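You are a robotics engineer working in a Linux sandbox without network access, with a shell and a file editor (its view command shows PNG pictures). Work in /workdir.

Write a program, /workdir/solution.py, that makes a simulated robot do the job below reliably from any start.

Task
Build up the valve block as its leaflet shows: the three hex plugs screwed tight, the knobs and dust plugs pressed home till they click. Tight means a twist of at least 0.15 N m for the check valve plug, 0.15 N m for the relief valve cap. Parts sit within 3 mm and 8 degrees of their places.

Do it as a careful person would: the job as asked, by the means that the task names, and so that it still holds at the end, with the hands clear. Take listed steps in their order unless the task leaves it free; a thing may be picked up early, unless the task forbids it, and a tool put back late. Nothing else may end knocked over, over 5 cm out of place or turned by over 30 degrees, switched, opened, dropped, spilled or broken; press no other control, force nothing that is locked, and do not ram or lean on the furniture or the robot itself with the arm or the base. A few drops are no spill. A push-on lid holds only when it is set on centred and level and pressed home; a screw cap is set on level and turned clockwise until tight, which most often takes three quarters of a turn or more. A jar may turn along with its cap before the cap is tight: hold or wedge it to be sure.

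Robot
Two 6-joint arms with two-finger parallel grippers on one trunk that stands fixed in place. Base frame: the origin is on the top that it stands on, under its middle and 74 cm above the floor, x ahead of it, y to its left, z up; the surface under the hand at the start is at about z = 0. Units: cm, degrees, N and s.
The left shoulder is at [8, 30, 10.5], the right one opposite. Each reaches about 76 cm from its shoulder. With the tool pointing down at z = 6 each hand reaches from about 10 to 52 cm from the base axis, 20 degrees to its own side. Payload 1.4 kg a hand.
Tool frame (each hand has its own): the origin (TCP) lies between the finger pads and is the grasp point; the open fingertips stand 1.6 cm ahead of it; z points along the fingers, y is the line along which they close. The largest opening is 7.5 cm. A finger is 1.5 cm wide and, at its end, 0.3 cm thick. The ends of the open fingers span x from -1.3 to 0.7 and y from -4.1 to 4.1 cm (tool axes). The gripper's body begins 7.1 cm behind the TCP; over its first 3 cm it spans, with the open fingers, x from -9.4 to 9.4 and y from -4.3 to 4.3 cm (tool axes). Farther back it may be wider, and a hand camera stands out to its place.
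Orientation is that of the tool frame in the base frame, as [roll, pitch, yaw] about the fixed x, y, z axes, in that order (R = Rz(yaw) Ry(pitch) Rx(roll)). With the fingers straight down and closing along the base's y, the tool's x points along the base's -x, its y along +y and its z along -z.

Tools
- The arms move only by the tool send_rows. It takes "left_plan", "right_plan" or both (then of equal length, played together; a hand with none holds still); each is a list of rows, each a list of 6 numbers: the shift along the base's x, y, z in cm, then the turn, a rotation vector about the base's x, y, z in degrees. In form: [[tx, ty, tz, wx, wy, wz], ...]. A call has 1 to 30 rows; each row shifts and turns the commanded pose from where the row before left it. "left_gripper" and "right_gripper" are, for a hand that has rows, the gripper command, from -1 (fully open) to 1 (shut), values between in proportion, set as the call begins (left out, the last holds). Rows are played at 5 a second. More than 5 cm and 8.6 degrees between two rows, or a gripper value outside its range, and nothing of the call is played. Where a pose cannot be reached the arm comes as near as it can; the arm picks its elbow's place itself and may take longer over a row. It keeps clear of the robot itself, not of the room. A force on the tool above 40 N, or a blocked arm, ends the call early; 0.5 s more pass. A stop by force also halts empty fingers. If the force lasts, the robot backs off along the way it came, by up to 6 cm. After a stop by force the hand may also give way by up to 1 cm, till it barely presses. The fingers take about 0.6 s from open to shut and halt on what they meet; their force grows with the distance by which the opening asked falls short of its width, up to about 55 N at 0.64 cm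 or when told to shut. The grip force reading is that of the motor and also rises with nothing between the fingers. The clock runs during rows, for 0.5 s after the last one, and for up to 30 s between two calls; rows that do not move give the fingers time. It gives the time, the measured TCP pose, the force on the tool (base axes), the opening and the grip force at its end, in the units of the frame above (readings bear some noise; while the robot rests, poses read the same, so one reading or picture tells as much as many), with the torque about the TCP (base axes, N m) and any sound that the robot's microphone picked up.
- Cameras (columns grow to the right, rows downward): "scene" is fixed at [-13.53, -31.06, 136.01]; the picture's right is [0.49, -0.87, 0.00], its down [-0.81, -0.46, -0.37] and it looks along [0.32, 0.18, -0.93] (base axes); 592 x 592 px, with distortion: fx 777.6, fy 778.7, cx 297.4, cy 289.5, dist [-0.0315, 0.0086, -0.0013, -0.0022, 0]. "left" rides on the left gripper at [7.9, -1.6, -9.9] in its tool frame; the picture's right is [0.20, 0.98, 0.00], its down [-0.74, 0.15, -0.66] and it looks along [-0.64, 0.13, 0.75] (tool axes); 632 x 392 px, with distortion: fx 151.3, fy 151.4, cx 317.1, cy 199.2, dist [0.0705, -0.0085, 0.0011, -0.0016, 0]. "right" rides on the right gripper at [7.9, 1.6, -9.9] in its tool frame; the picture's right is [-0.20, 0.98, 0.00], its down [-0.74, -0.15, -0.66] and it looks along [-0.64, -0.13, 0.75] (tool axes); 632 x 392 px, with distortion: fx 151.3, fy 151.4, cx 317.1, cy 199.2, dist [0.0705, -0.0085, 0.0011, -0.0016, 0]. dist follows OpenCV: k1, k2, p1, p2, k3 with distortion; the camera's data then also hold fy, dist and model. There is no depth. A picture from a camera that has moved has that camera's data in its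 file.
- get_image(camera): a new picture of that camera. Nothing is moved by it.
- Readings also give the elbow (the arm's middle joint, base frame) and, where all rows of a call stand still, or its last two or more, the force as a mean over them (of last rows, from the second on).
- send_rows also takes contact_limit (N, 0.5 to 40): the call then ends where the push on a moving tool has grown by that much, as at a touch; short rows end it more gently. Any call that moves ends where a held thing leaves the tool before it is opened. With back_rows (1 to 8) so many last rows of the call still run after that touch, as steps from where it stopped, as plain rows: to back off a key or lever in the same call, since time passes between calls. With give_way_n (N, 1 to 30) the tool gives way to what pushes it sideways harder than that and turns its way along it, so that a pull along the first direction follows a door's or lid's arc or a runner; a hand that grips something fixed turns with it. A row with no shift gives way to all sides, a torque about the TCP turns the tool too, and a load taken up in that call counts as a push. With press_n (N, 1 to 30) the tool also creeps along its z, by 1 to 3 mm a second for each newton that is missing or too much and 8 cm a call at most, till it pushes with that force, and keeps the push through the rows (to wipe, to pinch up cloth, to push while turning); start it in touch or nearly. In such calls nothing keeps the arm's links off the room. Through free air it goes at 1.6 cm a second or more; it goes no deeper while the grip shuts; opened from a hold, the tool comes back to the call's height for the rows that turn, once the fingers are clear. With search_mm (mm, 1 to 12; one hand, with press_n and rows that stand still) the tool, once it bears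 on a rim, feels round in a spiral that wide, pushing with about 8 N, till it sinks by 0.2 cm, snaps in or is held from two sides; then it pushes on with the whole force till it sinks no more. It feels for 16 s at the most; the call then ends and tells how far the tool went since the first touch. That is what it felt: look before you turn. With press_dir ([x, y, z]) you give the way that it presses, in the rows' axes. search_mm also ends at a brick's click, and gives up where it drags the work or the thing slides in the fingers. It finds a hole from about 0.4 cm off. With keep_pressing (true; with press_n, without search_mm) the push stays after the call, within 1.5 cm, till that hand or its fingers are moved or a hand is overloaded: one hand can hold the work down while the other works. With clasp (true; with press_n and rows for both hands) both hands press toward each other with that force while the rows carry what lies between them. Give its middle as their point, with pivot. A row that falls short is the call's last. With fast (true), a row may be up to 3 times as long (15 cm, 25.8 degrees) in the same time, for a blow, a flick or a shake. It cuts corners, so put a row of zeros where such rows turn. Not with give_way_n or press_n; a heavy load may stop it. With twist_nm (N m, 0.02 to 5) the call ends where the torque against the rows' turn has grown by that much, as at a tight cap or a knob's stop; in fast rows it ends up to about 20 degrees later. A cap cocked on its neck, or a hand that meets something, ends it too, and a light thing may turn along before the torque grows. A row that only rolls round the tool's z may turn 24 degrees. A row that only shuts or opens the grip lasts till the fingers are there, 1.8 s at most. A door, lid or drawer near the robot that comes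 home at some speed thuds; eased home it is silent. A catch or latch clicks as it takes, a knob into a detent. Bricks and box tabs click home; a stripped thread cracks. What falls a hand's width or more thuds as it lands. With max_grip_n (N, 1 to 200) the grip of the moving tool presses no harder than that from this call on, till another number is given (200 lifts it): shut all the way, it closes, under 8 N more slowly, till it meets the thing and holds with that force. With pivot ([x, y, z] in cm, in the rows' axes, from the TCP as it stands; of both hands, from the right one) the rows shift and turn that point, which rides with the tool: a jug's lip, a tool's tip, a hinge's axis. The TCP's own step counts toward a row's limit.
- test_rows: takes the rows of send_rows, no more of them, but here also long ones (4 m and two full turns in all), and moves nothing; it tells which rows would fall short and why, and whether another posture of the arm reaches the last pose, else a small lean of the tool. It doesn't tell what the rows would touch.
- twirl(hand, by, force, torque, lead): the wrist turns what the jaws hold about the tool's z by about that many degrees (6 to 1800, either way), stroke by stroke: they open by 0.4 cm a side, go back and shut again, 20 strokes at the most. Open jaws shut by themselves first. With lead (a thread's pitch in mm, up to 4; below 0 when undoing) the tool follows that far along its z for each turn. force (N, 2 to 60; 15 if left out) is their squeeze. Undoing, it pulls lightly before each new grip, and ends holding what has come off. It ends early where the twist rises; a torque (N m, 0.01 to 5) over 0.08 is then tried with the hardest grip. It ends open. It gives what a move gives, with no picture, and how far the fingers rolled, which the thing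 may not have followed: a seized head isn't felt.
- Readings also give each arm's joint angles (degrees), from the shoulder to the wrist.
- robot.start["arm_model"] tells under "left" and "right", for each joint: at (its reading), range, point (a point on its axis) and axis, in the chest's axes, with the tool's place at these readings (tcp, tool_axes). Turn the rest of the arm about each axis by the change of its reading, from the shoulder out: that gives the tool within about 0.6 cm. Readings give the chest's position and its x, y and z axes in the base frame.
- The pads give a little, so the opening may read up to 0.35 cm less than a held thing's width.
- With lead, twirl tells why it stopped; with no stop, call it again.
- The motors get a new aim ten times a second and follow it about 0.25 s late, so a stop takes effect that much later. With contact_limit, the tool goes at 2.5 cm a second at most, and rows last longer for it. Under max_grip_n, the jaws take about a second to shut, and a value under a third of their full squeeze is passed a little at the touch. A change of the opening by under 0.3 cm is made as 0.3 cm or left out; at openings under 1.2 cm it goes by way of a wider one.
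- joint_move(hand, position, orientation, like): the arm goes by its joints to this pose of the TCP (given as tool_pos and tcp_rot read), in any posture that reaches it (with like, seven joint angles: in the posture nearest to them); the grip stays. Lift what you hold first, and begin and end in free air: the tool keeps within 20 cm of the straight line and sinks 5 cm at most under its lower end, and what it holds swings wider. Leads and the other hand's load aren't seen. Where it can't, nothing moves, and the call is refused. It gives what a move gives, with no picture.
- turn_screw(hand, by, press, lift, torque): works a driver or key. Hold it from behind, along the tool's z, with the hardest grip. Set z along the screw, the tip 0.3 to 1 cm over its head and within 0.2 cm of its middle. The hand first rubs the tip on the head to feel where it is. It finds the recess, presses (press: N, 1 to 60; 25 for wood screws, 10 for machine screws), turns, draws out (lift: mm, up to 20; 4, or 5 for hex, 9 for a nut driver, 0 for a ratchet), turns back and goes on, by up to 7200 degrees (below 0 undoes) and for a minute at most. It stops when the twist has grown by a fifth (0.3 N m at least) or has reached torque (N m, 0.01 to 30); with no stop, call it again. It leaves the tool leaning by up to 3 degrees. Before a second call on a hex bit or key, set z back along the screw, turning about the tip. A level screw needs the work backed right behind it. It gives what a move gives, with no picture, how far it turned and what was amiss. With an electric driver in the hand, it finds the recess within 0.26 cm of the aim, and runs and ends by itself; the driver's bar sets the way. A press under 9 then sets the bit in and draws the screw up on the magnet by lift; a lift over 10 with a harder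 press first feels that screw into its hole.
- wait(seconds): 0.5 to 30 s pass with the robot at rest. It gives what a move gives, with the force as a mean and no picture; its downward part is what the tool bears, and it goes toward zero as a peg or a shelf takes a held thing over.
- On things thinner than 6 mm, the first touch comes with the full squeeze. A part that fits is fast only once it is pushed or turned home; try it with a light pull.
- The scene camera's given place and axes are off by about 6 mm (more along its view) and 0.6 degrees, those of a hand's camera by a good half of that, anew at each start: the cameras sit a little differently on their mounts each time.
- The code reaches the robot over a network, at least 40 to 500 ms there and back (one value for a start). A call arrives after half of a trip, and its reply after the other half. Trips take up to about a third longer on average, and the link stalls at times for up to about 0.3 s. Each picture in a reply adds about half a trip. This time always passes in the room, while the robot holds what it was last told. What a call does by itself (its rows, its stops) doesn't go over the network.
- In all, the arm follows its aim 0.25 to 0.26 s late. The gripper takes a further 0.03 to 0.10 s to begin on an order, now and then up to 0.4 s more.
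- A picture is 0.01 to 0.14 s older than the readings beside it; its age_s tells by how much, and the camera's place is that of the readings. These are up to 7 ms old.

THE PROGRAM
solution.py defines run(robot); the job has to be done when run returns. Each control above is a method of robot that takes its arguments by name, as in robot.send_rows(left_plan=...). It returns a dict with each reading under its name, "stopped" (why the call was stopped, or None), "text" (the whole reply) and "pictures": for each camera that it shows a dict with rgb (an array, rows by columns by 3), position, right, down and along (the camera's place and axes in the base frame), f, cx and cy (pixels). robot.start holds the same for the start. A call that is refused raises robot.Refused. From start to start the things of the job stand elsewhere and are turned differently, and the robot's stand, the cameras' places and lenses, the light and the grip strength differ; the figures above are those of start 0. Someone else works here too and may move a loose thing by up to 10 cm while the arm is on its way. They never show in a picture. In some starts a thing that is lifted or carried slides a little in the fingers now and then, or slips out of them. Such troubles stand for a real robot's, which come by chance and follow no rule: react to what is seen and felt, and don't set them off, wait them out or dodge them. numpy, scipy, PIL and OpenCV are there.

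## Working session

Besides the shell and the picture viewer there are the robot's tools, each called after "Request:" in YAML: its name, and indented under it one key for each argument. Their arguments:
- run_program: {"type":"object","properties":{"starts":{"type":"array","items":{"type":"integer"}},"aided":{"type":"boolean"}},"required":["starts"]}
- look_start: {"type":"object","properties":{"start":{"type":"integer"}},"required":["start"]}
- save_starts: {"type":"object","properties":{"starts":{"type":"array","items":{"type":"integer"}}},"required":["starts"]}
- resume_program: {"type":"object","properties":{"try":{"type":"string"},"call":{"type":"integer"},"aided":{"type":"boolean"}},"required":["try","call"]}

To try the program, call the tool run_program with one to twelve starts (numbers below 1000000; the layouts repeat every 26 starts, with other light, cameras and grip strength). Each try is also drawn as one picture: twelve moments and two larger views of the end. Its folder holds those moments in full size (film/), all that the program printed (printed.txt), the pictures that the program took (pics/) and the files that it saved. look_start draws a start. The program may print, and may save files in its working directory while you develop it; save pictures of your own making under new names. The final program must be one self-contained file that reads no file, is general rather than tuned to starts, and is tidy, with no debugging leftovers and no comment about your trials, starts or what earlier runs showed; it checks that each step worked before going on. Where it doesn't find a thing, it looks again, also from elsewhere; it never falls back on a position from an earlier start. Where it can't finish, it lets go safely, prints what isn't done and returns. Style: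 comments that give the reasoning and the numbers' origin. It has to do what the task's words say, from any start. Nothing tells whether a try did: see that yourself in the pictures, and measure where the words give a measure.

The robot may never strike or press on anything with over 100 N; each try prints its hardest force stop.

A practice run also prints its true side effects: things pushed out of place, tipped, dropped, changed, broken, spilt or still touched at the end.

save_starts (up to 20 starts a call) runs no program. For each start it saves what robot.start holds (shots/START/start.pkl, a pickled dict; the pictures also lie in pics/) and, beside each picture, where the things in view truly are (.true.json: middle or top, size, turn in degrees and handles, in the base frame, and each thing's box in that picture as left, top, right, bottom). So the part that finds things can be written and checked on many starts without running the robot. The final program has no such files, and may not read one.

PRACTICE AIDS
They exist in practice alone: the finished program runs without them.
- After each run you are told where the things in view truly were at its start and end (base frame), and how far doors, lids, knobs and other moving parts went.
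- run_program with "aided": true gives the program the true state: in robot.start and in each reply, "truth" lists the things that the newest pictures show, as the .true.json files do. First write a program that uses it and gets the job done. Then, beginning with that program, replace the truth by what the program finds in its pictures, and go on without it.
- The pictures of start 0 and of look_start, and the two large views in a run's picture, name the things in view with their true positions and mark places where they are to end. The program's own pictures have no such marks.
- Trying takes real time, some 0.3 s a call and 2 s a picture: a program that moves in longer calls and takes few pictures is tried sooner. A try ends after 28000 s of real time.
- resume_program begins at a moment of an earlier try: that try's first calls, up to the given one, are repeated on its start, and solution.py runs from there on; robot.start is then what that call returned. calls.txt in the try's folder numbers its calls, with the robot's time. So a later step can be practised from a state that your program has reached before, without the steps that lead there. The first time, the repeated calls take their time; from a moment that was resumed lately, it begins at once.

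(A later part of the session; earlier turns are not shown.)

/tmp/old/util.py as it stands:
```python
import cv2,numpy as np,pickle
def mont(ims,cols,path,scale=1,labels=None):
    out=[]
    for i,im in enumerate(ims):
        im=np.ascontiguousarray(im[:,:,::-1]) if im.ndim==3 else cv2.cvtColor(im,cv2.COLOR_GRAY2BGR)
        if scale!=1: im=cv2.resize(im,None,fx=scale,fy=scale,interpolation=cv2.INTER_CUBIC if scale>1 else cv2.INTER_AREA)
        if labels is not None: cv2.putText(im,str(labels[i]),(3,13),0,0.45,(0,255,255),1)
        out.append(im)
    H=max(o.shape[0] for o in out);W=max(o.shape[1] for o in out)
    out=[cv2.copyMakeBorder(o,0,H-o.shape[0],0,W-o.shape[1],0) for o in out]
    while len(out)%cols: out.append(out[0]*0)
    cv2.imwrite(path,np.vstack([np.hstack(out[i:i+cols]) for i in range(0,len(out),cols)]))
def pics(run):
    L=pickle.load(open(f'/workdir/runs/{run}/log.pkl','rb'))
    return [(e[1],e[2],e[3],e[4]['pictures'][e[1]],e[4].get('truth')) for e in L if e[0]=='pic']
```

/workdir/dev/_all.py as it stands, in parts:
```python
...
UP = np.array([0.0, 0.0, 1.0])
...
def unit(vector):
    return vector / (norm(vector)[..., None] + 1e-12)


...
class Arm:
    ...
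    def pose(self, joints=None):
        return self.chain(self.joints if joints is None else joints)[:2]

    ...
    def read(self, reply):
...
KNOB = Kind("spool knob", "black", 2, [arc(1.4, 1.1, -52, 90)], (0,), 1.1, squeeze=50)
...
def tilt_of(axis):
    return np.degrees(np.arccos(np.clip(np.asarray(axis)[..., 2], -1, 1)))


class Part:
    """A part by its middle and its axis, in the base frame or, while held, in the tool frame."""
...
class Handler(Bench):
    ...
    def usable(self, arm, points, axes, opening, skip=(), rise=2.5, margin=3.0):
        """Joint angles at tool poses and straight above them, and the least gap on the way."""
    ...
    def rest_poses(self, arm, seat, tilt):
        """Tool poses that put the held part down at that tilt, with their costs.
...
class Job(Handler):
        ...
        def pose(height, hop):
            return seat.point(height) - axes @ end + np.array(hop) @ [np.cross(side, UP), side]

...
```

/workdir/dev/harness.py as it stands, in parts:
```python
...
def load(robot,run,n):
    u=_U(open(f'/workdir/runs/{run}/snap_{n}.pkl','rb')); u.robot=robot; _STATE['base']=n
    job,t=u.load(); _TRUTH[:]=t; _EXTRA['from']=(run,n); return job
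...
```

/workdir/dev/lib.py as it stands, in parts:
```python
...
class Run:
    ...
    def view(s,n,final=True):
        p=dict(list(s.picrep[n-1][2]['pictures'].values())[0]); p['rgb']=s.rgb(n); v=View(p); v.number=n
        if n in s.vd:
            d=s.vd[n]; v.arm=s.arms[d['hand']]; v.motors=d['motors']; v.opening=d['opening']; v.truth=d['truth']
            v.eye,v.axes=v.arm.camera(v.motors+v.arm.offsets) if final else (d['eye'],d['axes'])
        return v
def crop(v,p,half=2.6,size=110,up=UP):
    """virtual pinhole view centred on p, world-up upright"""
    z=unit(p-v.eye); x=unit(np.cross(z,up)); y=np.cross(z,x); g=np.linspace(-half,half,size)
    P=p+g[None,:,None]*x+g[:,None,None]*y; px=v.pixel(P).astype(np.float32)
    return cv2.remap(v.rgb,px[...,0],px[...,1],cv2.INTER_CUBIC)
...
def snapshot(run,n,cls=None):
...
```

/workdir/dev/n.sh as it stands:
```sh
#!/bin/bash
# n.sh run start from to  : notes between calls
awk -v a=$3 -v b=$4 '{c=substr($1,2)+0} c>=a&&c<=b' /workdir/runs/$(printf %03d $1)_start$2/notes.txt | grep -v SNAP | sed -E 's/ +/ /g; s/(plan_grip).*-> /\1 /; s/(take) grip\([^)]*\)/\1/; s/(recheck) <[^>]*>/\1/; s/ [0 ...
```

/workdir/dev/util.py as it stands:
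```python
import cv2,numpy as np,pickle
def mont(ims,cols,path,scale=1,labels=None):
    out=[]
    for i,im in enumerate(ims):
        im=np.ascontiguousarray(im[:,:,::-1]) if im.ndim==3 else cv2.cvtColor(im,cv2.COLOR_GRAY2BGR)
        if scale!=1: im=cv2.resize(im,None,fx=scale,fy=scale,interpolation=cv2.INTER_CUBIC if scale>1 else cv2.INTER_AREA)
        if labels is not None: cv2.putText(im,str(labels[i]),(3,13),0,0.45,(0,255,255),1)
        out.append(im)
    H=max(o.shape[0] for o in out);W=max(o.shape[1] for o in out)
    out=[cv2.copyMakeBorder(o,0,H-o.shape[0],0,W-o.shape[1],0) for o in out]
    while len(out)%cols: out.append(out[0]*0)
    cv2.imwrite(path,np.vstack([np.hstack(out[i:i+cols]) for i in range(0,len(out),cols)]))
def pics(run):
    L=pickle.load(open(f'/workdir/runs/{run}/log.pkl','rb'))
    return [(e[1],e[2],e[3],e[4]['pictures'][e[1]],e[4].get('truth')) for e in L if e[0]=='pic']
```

```bash
cd /workdir/dev && n=$(grep "FIT \[spool knob" ../runs/036_start213/notes.txt | head -1 | tr -d '[' | cut -d' ' -f1); W=210 ./n.sh 36 213 $n 2000 | grep -v RECOVER | head -60
```

```text
[986 p129] fit [valve spool -3.3] -> None | pic129 truth [-0.24 -0.03 0. ] tilt 0
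[986 p129] FIT [spool knob +3.3] cpu 117
[988 p130] find_hole <spool knob [40.47 -9.28 1.25] t0 g3.7 m0.71> pic130 pic10 pic25 pic16 -> False | [0. 0. 1.]
[988 p130] recheck pic130 -> <spool knob [40.43 -9.24 1.25] t0 g3.7 m0.71> | None DOUBT
[990 p131] look_at <spool knob [40.43 -9.24 1.25] t0 g3.7 m0.71> pic130 -> pic131 | 
[993 p132] look_at <spool knob [40.43 -9.24 1.25] t0 g3.7 m0.71> pic130 pic131 -> pic132 | 
[993 p132] find_hole <spool knob [40.53 -9.24 1.25] t0 g3.5 m0.68> pic130 pic131 pic132 pic130 pic10 pic25 -> False | [0. 0. 1.]
[993 p132] recheck pic130 pic131 pic132 -> <spool knob [40.45 -9.24 1.25] t0 g3.5 m0.68> | None DOUBT
[993 p132] examine <spool knob [40.43 -9.24 1.25] t0 g3.7 m0.71> pic130 -> None | 
[996 p133] find_hole <spool knob [40.55 -9.24 1.25] t0 g3.5 m0.67> pic133 pic132 pic130 pic130 -> False | [0. 0. 1.]
[996 p133] recheck pic133 -> <spool knob [40.35 -9.2 1.25] t0 g3.5 m0.67> | None DOUBT
[1001 p133] touch grip(right tilt 12 op 4.1 direct True askew False risk 0.4 left 0 q [31. 30. 90. 48. 90. 1.]) -> 0.14046127420254956 | 
[1003 p134] look <spool knob [40.62 -9.16 1.25] t0 g3.5 m0.67> shift [0.16 0. 0. ] None
[1011 p135] in_hand right pic135 -> <spool knob [-0. -0. 0.94] t167 g2.0 m0.49> | shift [ 0.04 -0. -0.01]
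[1011 p135] take <spool knob [40.62 -9.16 1.25] t0 g3.5 m0.67> pic133 -> None | pic135 w 2.65 
[1014 p136] in_hand right pic136 0.85 -> <spool knob [-0.03 -0. 0.94] t167 g2.6 m0.65> | shift [-0.03 0. 0.01]
[1014 p136] hover right [spool knob +3.3] -> | pic136 w 2.65 local [ 0.03 0.02 -0.09]
[1023 p136] height 3.95 [28.93 3.08 10.45] [2.0, 2.2, 5.5] 
[1027 p136] height 3.03 [29.01 3.31 9.53] [2.1, 2.8, 3.4] 
[1027 p136] lower right [spool knob +3.3] -> None | 
[1028 p136] push 8 -> True | ([28.97, 3.24, 9.36], [1.9, 0.5, 12.0], None, 2.65)
[1029 p136] push 14 -> True | ([28.96, 3.23, 9.28], [-0.6, -0.6, 15.4], None, 2.65)
[1030 p136] heard snap
[1030 p136] push 20 -> True | ([28.91, 3.16, 9.1], [0.4, -1.0, 22.2], 'snap', 2.65)
[1031 p136] press_home right [spool knob +3.3] -> None | 
[1033 p136] fit [spool knob +3.3] -> None | pic136 no truth
[1033 p136] FIT [spool knob -3.3] cpu 121
[1033 p136] SEARCH spool knob None
[1033 p136] STOCK
[1070 p154] search spool knob None -> None | 
[1074 p155] find_hole <spool knob [46.21 7.07 1.24] t172 g2.7 m0.56> pic155 pic151 pic150 pic145 -> True | [ 0.11 -0.08 -0.99]
[1074 p155] recheck pic155 -> <spool knob [46.25 6.83 1.24] t172 g2.7 m0.56> | truth-belief [-0.15 0.07 0.06] tilt 180
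[1078 p157] look_at <spool knob [46.25 6.83 1.24] t172 g2.7 m0.56> -> pic157 | 
[1078 p157] find_hole <spool knob [46.15 6.77 1.24] t173 g1.7 m0.32> pic157 pic155 pic151 pic150 -> True | [-0.07 -0.1 -0.99]
[1078 p157] recheck pic157 -> <spool knob [46.19 6.77 1.24] t173 g1.7 m0.32> | truth-belief [-0.09 0.13 0.06] tilt 180
[1088 p157] touch grip(right tilt 51 op 3.5 direct False askew True risk 1.7 left 83 q [ 43. 32. 103. -6. 95. 3.]) -> 0.0424389585079588 | 
[1090 p158] look <spool knob [46.19 6.79 1.24] t173 g0.0 m0.00> shift [0. 0. 0.] truth-belief [ 0.11 -0.79 0.16] tilt 141
[1097 p159] in_hand right pic159 -> <spool knob [ 0.46 -0. 0.65] t58 g1.6 m0.40> | shift [ 0.45 -0. -0.54]
[1097 p159] take <spool knob [46.19 6.79 1.24] t173 g1.7 m0.32> pic157 -> None | pic159 w 2.65 truth-belief(tool) [-0.41 -0. 0.5 ] tilt 177
[1097 p159] !! plan_rest Trouble there is no place for the spool knob
[1098 p159] !! plan_rest Trouble there is no place for the spool knob
[1099 p159] !! plan_rest Trouble there is no place for the spool knob
[1100 p159] !! plan_rest Trouble there is no place for the spool knob
[1101 p159] !! plan_rest Trouble there is no place for the spool knob
[1102 p159] !! plan_rest Trouble there is no place for the spool knob
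[1103 p159] !! plan_rest Trouble there is no place for the spool knob
[1104 p159] !! plan_rest Trouble there is no place for the spool knob
[1105 p159] !! plan_rest Trouble there is no place for the spool knob
[1106 p159] !! plan_rest Trouble there is no place for the spool knob
[1106 p159] !! plan_rest Trouble there is no place for the spool knob
```

```bash
cd /workdir/dev && n=$(grep "FIT \[spool knob -3.3" ../runs/036_start216/notes.txt | head -1 | tr -d '[' | cut -d' ' -f1); W=190 ./n.sh 36 216 $n 3000 | grep -vE "RECOVER|look_at|height|in_hand|examine|touch" | head -64
```

```text
[996 p131] fit [spool knob +3.3] -> None | pic131 truth [-0.13 -0.05 0.1 ] tilt 0
[996 p131] FIT [spool knob -3.3] cpu 102
[999 p132] find_hole <spool knob [ 49.45 -44.48 1.25] t0 g3.3 m0.65> pic132 pic23 pic27 pic22 -> False | [0. 0. 1.]
[999 p132] recheck pic132 -> <spool knob [ 49.61 -44.48 1.25] t0 g3.3 m0.65> | None DOUBT
[1003 p134] find_hole <spool knob [ 49.61 -44.48 1.25] t0 g3.6 m0.68> pic132 pic133 pic134 pic132 pic23 pic27 -> False | [0. 0. 1.]
[1003 p134] recheck pic132 pic133 pic134 -> <spool knob [ 49.61 -44.48 1.25] t0 g3.6 m0.68> | None DOUBT
[1005 p135] find_hole <spool knob [ 49.61 -44.48 1.25] t0 g3.6 m0.70> pic135 pic132 pic132 pic134 -> False | [0. 0. 1.]
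[1005 p135] recheck pic135 -> <spool knob [ 49.57 -44.48 1.25] t0 g3.6 m0.70> | None DOUBT
[1010 p136] look <spool knob [ 49.62 -44.52 1.25] t0 g3.5 m0.68> shift [0. 0.05 0. ] None
[1020 p137] take <spool knob [ 49.62 -44.52 1.25] t0 g3.6 m0.70> pic135 -> None | pic137 w 2.71 
[1023 p138] hover right [spool knob -3.3] -> | pic138 w 2.68 local [ 0.06 0.06 -0.05]
[1073 p138] lower right [spool knob -3.3] -> None | 
[1074 p138] push 8 -> True | ([27.75, -14.16, 8.67], [-1.1, -0.6, 3.3], None, 2.68)
[1075 p138] push 14 -> True | ([27.45, -14.36, 7.8], [-1.9, -0.4, 0.7], None, 2.68)
[1076 p138] push 20 -> True | ([27.36, -14.42, 6.85], [-1.4, -0.3, 1.2], None, 2.68)
[1077 p138] push 26 -> True | ([27.31, -14.42, 6.08], [-1.9, -1.3, 4.7], None, 2.68)
[1078 p138] push 31 -> True | ([27.31, -14.42, 6.04], [-1.7, -1.6, 9.8], None, 2.68)
[1079 p138] push 35 -> True | ([27.3, -14.43, 6.02], [-0.4, -0.4, 14.0], None, 2.68)
[1080 p138] !! press_home Trouble the spool knob did not click
[1081 p138] plan_rest right [spool knob -3.3] -> [ 29.1 -20.06 8.37] <spool knob [ 28.8 -19.55 7.37] t134 g0.0 m0.00> | 
[1092 p139] set_down right [spool knob -3.3] -> <spool knob [ 28.8 -19.55 7.37] t134 g2.0 m2.00> | 
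[1092 p139] FIT [spool knob -3.3] cpu 108
[1094 p140] find_hole <spool knob [ 28.87 -20.29 7.37] t134 g2.4 m0.46> pic140 -> False | [-0.36 0.62 -0.69]
[1094 p140] recheck pic140 -> <spool knob [ 28.87 -20.29 7.37] t134 g2.4 m0.46> | None DOUBT
[1098 p142] find_hole <spool knob [ 28.67 -19.55 7.37] t134 g2.5 m0.49> pic140 pic141 pic142 pic140 -> False | [-0.36 0.62 -0.69]
[1098 p142] recheck pic140 pic141 pic142 -> <spool knob [ 28.83 -20.15 7.37] t134 g2.5 m0.49> | None DOUBT
[1100 p143] find_hole <spool knob [ 28.83 -20.22 7.37] t134 g2.9 m0.56> pic143 pic142 pic140 pic141 -> False | [-0.36 0.62 -0.69]
[1100 p143] recheck pic143 -> <spool knob [ 28.83 -20.22 7.37] t134 g2.9 m0.56> | None DOUBT
[1102 p144] look <spool knob [ 28.88 -20.27 7.37] t134 g2.6 m0.50> shift [ 0.05 -0.05 0. ] None
[1108 p145] take <spool knob [ 28.88 -20.27 7.37] t134 g2.9 m0.56> pic143 -> None | pic145 w 2.66 
[1108 p145] plan_rest right [spool knob -3.3] -> [ 29.25 -20.33 8.52] <spool knob [ 28.8 -19.55 7.58] t45 g0.0 m0.00> | 
[1119 p146] set_down right [spool knob -3.3] -> <spool knob [ 28.8 -19.55 7.58] t45 g2.0 m2.00> | 
[1122 p147] find_hole <spool knob [ 28.74 -19.69 7.58] t45 g2.9 m0.56> pic147 -> False | [-0.35 0.62 0.7 ]
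[1122 p147] recheck pic147 -> <spool knob [ 28.74 -19.69 7.58] t45 g2.9 m0.56> | None DOUBT
[1126 p149] find_hole <spool knob [ 28.74 -19.69 7.58] t45 g2.5 m0.49> pic147 pic148 pic149 pic147 -> False | [-0.35 0.62 0.7 ]
[1126 p149] recheck pic147 pic148 pic149 -> <spool knob [ 28.74 -19.69 7.58] t45 g2.5 m0.49> | None DOUBT
[1128 p150] find_hole <spool knob [ 28.74 -19.69 7.58] t45 g2.9 m0.55> pic150 pic147 pic148 pic149 -> False | [-0.35 0.62 0.7 ]
[1128 p150] recheck pic150 -> <spool knob [ 28.74 -19.73 7.58] t45 g2.9 m0.55> | None DOUBT
[1130 p151] look <spool knob [ 28.74 -19.67 7.58] t45 g2.5 m0.48> shift [0. 0.05 0. ] None
[1134 p152] take <spool knob [ 28.74 -19.67 7.58] t45 g2.9 m0.55> pic150 -> None | pic152 w 2.68 
[1134 p152] plan_rest right [spool knob -3.3] -> [ 20.52 -49.33 1.96] <spool knob [ 21. -50.15 1.25] t0 g0.0 m0.00> | 
[1141 p152] set_down right [spool knob -3.3] -> <spool knob [ 21. -50.15 1.25] t0 g2.0 m2.00> | 
[1143 p153] find_hole <spool knob [ 20.7 -50.05 1.25] t0 g3.2 m0.60> pic153 -> False | [0. 0. 1.]
[1143 p153] recheck pic153 -> <spool knob [ 20.7 -50.05 1.25] t0 g3.2 m0.60> | None DOUBT
[1147 p155] find_hole <spool knob [ 20.8 -50.05 1.25] t0 g3.4 m0.65> pic153 pic154 pic155 pic153 -> False | [0. 0. 1.]
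[1147 p155] recheck pic153 pic154 pic155 -> <spool knob [ 20.72 -50.05 1.25] t0 g3.4 m0.65> | None DOUBT
[1149 p156] find_hole <spool knob [ 20.72 -50.05 1.25] t0 g3.0 m0.57> pic156 pic153 pic153 pic154 -> False | [0. 0. 1.]
[1149 p156] recheck pic156 -> <spool knob [ 20.84 -49.93 1.25] t0 g3.0 m0.57> | None DOUBT
[1155 p157] look <spool knob [ 20.83 -49.92 1.25] t0 g2.5 m0.48> shift [0.05 0. 0. ] None
[1160 p158] take <spool knob [ 20.83 -49.92 1.25] t0 g3.0 m0.57> pic156 -> None | pic158 w 2.6 
[1163 p159] hover right [spool knob -3.3] -> | pic159 w 2.6 local [ 0.05 0.1 -0.03]
[1232 p159] !! lower Trouble the spool knob does not go in
[1233 p159] plan_rest right [spool knob -3.3] -> [28.04 -0.93 8.24] <spool knob [28.92 -0.61 7.37] t133 g0.0 m0.00> | 
[1242 p160] set_down right [spool knob -3.3] -> <spool knob [28.92 -0.61 7.37] t133 g2.0 m2.00> | 
[1242 p160] FIT [spool knob -3.3] cpu 118
[1245 p161] find_hole <spool knob [28.72 -0.68 7.37] t133 g5.1 m0.97> pic161 -> False | [ 0.69 0.25 -0.68]
[1245 p161] recheck pic161 -> <spool knob [28.72 -0.68 7.37] t133 g5.1 m0.97> | truth-belief [-0.02 -6.22 3.33] tilt 0 DOUBT
[1250 p163] find_hole <spool knob [28.92 -0.68 7.37] t133 g2.9 m0.62> pic161 pic162 pic163 pic161 -> False | [ 0.69 0.25 -0.68]
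[1250 p163] recheck pic161 pic162 pic163 -> <spool knob [28.72 -0.68 7.37] t133 g2.9 m0.62> | truth-belief [-0.02 -6.22 3.33] tilt 0 DOUBT
[1253 p164] find_hole <spool knob [28.72 -0.68 7.37] t133 g5.1 m0.96> pic164 pic162 pic163 pic161 -> False | [ 0.69 0.25 -0.68]
[1253 p164] recheck pic164 -> <spool knob [28.68 -0.68 7.37] t133 g5.1 m0.96> | truth-belief [ 0.02 -6.22 3.33] tilt 0 DOUBT
[1255 p165] look <spool knob [28.74 -0.68 7.37] t133 g5.1 m0.96> shift [0.05 0. 0. ] truth-belief [-0.04 -6.22 3.33] tilt 0
[1263 p166] take <spool knob [28.74 -0.68 7.37] t133 g5.1 m0.96> pic164 -> None | pic166 w 2.73 
[1263 p166] plan_rest left [spool knob -3.3] -> [28.42 0.05 8.28] <spool knob [28.85 -0.77 7.56] t55 g0.0 m0.00> | 
```

```bash
cd /workdir/dev && export OMP_NUM_THREADS=1 && cat > t2.py <<'E'
from lib import *
ims=[];lab=[]
r=Run((36,216))
def g(im): return np.uint8(np.clip((im/255.)**0.55*330,0,255))
for ns,p in ((range(132,137),(49.6,-44.5,1.3)),(range(140,145),(28.8,-19.8,7.45)),(range(147,152),(28.75,-19.7,7.45)),(range(153,158),(20.8,-50,1.3)),(range(161,166),(28.75,-0.7,7.45))):
    for n in ns:
        v=r.view(n,False); w=v.eye-p; ims.append(g(crop(v,np.array(p),2.2,130))); lab.append(f'{n} a{np.degrees(np.arctan2(w[1],w[0])):.0f} e{np.degrees(np.arcsin(unit(w)[2])):.0f}')
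mont(ims,10,'../v/a.png',1,lab)
E
python t2.py
```

```text
(no output)
```

View /workdir/v/a.png

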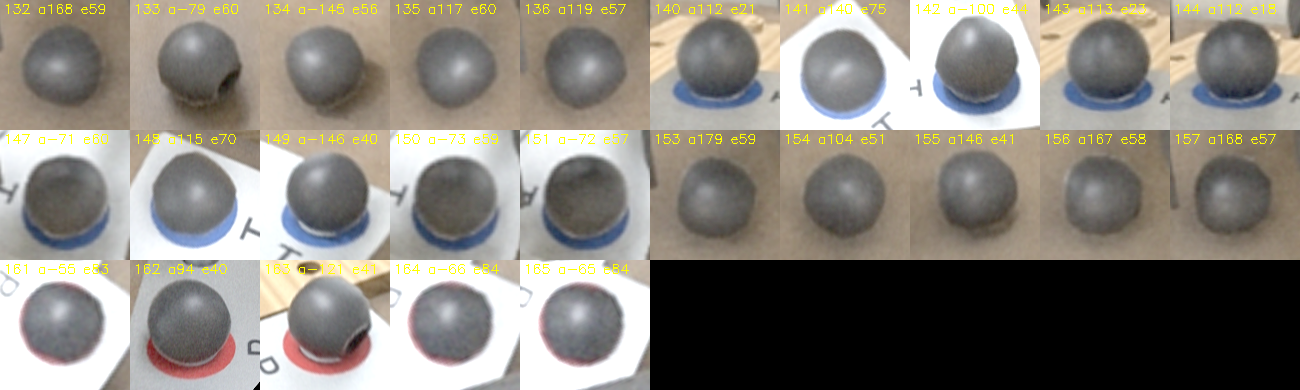

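```bash
cd /workdir/dev && export OMP_NUM_THREADS=1 && cat > t5.py <<'E'
from lib import *
job,t=snapshot('036_start213',1033); r=Run((36,213))
arm=job.arms[1]; arm.read(r.log[1095][2]); job.arms[0].read(r.log[1095][2])
d=r.vd[159]; print(d['load'],arm.pose()); seat=[s for s in job.seats if not s.done][0]
arm.load=Part(KNOB,[0.46,0,0.65],d['load'][2])
print([(p.kind.name,p.centre) for p in job.room.parts])
for tilt in (0,1):
    pts,axes,cost=job.rest_poses(arm,seat,tilt); print(tilt,len(pts))
    if len(pts):
        j,g=job.usable(arm,pts+0.1*UP,axes,arm.width+1.2); o=np.argsort(-g)[:6]
        print((g>-9).sum(),g[o],pts[o],tilt_of(-axes[o,:,2]),tilt_of(axes[o]@arm.load.axis),axes[o,2,1])
E
python t5.py; n=$(grep "FIT \[check valve o-ring -6.6" ../runs/036_start247/notes.txt | head -1 | tr -d '[' | cut -d' ' -f1); W=190 ./n.sh 36 247 $n 3000 | grep -vE "RECOVER|look_at" | head -24; grep STOP ../runs/036_start247/notes.txt ../runs/036_start270/notes.txt | cut -c1-150
```

```text
('spool knob', array([ 0.01, -0.  ,  1.19]), array([ 0.85, -0.02,  0.53])) (array([45.21,  6.24,  3.12]), array([[-0.5 , -0.62,  0.61],
       [-0.4 ,  0.79,  0.47],
       [-0.77, -0.01, -0.64]]))
[('blue dust plug', array([39.99, -4.4 ,  1.15])), ('red dust plug', array([11.99,  9.93,  1.15]))]
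0 0
1 216
53 [-0.25 -0.25 -0.26 -0.26 -0.27 -0.27] [[ 29.06 -10.3    7.63]
 [ 29.27 -10.23   7.63]
 [ 29.06 -10.29   7.66]
 [ 29.26 -10.22   7.66]
 [ 29.05 -10.28   7.69]
 [ 28.34   9.55   7.69]] [46. 46. 43. 43. 40. 40.] [75.85 75.85 78.85 78.85 81.85 81.85] [0. 0. 0. 0. 0. 0.]
[501 p128] ring_offset right [check valve o-ring +6.6] -> [-0.02 -0.02 0. ] | pic128 truth [-0.15 -0.02 -0.16] tilt 1
[501 p128] centre_ring left [check valve o-ring +6.6] -> True | 
[501 p128] fit [check valve o-ring +6.6] -> None | pic128 truth [-0.15 -0.02 -0.16] tilt 1
[501 p128] FIT [check valve o-ring -6.6] cpu 114
[501 p128] !! plan_grip Trouble there is no way to take the check valve o-ring
[507 p131] recheck pic129 pic130 pic131 -> <check valve o-ring [ 23.01 -52.55 2.08] t0 g3.5 m0.55> | truth-belief [-0.31 0.05 0.82] tilt 0
[507 p131] examine <check valve o-ring [ 23.27 -52.75 2.08] t0 g2.6 m0.40> -> None | 
[507 p131] !! plan_grip Trouble there is no way to take the check valve o-ring
[509 p131] FIT [check valve o-ring -6.6] cpu 116
[509 p131] !! plan_grip Trouble there is no way to take the check valve o-ring
[515 p134] recheck pic132 pic133 pic134 -> <check valve o-ring [ 22.95 -52.71 2.08] t0 g2.9 m0.46> | truth-belief [-0.25 0.21 0.82] tilt 0
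[515 p134] examine <check valve o-ring [ 23.01 -52.55 2.08] t0 g3.5 m0.55> -> None | 
[515 p134] !! plan_grip Trouble there is no way to take the check valve o-ring
[517 p134] FIT [check valve o-ring -6.6] cpu 117
[517 p134] !! plan_grip Trouble there is no way to take the check valve o-ring
[523 p137] recheck pic135 pic136 pic137 -> None | truth-belief [-0.25 0.21 0.82] tilt 0
[523 p137] examine <check valve o-ring [ 22.95 -52.71 2.08] t0 g2.9 m0.46> -> None | 
[525 p138] recheck pic138 -> <check valve o-ring [ 28.65 -10.92 6.78] t0 g1.4 m0.22> | truth-belief [-5.05 -2.68 -0.58] tilt 1
[527 p139] look <check valve o-ring [ 28.81 -10.76 6.78] t0 g1.3 m0.23> shift [0.16 0.16 0. ] truth-belief [-5.21 -2.84 -0.58] tilt 1
[527 p139] !! take Trouble the check valve o-ring is no longer there
[529 p139] STOCK
[564 p156] FIT [check valve o-ring -6.6] cpu 129
[567 p157] recheck pic157 -> <check valve o-ring [ 28.65 -10.72 6.78] t0 g1.3 m0.23> | truth-belief [-5.05 -2.88 -0.58] tilt 1
[569 p158] look <check valve o-ring [ 28.7 -10.72 6.78] t0 g1.2 m0.21> shift [0.05 0. 0. ] truth-belief [-5.1 -2.88 -0.58] tilt 1
../runs/036_start247/notes.txt:[269 p60 484s]     STOP right stopped in row 1 (right hand): the force on the tool passed its limit at 40 N (the readin
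../runs/036_start247/notes.txt:[290 p64 521s]     STOP left stopped in row 4 (left hand): the held thing left the tool; the commanded pose is now the 
../runs/036_start247/notes.txt:[308 p66 550s]     STOP left stopped in row 5 (left hand): the held thing left the tool; the commanded pose is now the 
../runs/036_start247/notes.txt:[390 p90 725s]     STOP right stopped in row 3 (right hand): the held thing left the tool; the commanded pose is now th
../runs/036_start270/notes.txt:[324 p67 573s]     STOP right stopped in row 1 (right hand): the force on the tool passed its limit at 40 N (the readin
../runs/036_start270/notes.txt:[556 p95 1045s]     STOP right None ["right hand out of reach, approached as far as the arm can: row 1 (row 1: the arm 
```

```bash
cd /workdir/dev && W=180 ./n.sh 36 247 0 66 | grep -E "o-ring|spool|block"; W=180 ./n.sh 36 247 274 500 | grep -vE "RECOVER|look_at|in_hand|STOCK" | head -52
```

```text
[276 p63] recheck pic63 -> <check valve o-ring [20.96 11.58 2.88] t0 g3.2 m0.61> | truth-belief [-0.16 -0.08 0.02] tilt 0
[284 p63] touch grip(left tilt 25 op 1.8 direct True askew False risk 0.4 left 25 q [ 69. 4. 124. 52. 115. -1.]) -> -0.07405854630118691 | 
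[286 p64] look <check valve o-ring [20.9 11.56 2.88] t0 g2.4 m0.52> shift [ 0. -0.05 0. ] truth-belief [-0.1 -0.06 0.02] tilt 0
[290 p64] STOP left stopped in row 4 (left hand): the held thing left the tool; the commanded pose is now the measured one []
[290 p64] !! take Dropped the check valve o-ring has left the fingers
[293 p64] FIT [check valve o-ring +6.6] cpu 61
[295 p65] recheck pic65 -> <check valve o-ring [21.07 11.65 2.88] t0 g2.7 m0.50> | truth-belief [0.13 0.05 0.02] tilt 11
[302 p65] touch grip(left tilt 25 op 1.8 direct True askew False risk 0.4 left 25 q [ 27. 6. 122. 53. 65. -3.]) -> -0.028611130751910352 | 
[304 p66] look <check valve o-ring [21.06 11.67 2.88] t0 g2.7 m0.52> shift [0. 0. 0.] truth-belief [0.24 0.03 0.02] tilt 11
[308 p66] STOP left stopped in row 5 (left hand): the held thing left the tool; the commanded pose is now the measured one []
[308 p66] !! take Dropped the check valve o-ring has left the fingers
[311 p66] FIT [check valve o-ring +6.6] cpu 63
[313 p67] recheck pic67 -> <check valve o-ring [19.94 12.31 2.88] t0 g3.1 m0.57> | truth-belief [-0.04 -0.31 -0.18] tilt 31
[315 p68] recheck pic68 -> <check valve o-ring [19.92 12.27 2.88] t0 g2.6 m0.47> | truth-belief [-0.02 -0.27 -0.18] tilt 31
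[323 p68] touch grip(left tilt 25 op 1.8 direct True askew False risk 0.1 left 25 q [ 73. -7. 135. 45. 114. -18.]) -> -0.12892027727181626 | 
[325 p69] look <check valve o-ring [19.79 12.46 2.88] t0 g1.9 m0.40> shift [-0.05 0.11 0. ] truth-belief [ 0.11 -0.46 -0.18] tilt 31
[330 p69] !! take Trouble the fingers shut to 0.0 cm, which is no check valve o-ring
[370 p87] FIT [check valve o-ring +6.6] cpu 84
[373 p88] recheck pic88 -> <check valve o-ring [ 22.87 -52.76 2.88] t0 g3.4 m0.60> | truth-belief [-0.07 0.16 0.02] tilt 0
[378 p88] touch grip(right tilt 25 op 1.8 direct True askew False risk 0.4 left 25 q [-38. 13. 113. 55. 115. 2.]) -> -0.042824967763366306 | 
[380 p89] look <check valve o-ring [ 22.76 -52.66 2.88] t0 g2.7 m0.61> shift [-0.11 0.05 0. ] truth-belief [0.04 0.06 0.02] tilt 0
[389 p90] take <check valve o-ring [ 22.76 -52.66 2.88] t0 g3.4 m0.60> pic88 -> None | pic90 w 0.49 truth-belief(tool) [ 0.16 -0.06 0.15] tilt 1
[390 p90] STOP right stopped in row 3 (right hand): the held thing left the tool; the commanded pose is now the measured one []
[390 p90] !! travel Dropped the check valve o-ring has left the fingers
[393 p90] SEARCH check valve o-ring [ 26.4 -49.58 5.45]
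[453 p119] search check valve o-ring [ 26.4 -49.58 5.45] -> None | 
[453 p119] FIT [check valve o-ring +6.6] cpu 111
[453 p119] !! plan_grip Trouble there is no way to take the check valve o-ring
[460 p122] recheck pic120 pic121 pic122 -> <check valve o-ring [ 23.27 -52.75 2.08] t0 g2.6 m0.40> | truth-belief [-0.57 0.25 0.82] tilt 0
[460 p122] examine <check valve o-ring [ 22.79 -52.91 2.08] t0 g1.4 m0.24> -> None | 
[460 p122] !! plan_grip Trouble there is no way to take the check valve o-ring
[462 p122] FIT [check valve o-ring +6.6] cpu 113
[465 p123] recheck pic123 -> <check valve o-ring [19.63 12.12 2.88] t0 g3.0 m0.54> | truth-belief [ 0.27 -0.12 -0.18] tilt 31
[473 p123] touch grip(left tilt 25 op 1.8 direct True askew False risk 0.4 left 25 q [ 28. 3. 125. 53. 65. -2.]) -> -0.06193289340931436 | 
[475 p124] look <check valve o-ring [19.61 12.16 2.88] t0 g2.5 m0.47> shift [0. 0. 0.] truth-belief [ 0.29 -0.16 -0.18] tilt 31
[484 p125] take <check valve o-ring [19.61 12.16 2.88] t0 g3.0 m0.54> pic123 -> None | pic125 w 0.39 truth-belief(tool) [-0.06 0.12 -0.24] tilt 21
[487 p126] hover left [check valve o-ring +6.6] -> | pic126 w 0.39 truth-belief(tool) [ 0.23 -0.16 -0. ] tilt 21 local [ 0.12 0.02 -0.09]
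[493 p126] height 0.45 [ 23.84 -13.52 6.95] [1.5, -1.7, 0.4] 
[494 p126] height 0.3 [ 23.84 -13.63 6.8 ] [0.7, -1.1, 0.5] 
[494 p126] lower left [check valve o-ring +6.6] -> None | 
[498 p127] ring_offset left [check valve o-ring +6.6] -> [-0.02 0. 0. ] | pic127 truth [-0.15 -0.02 -0.16] tilt 1
[500 p127] over [ 23.75 -13.58 8.3 ] 7.5 -> right | 
```

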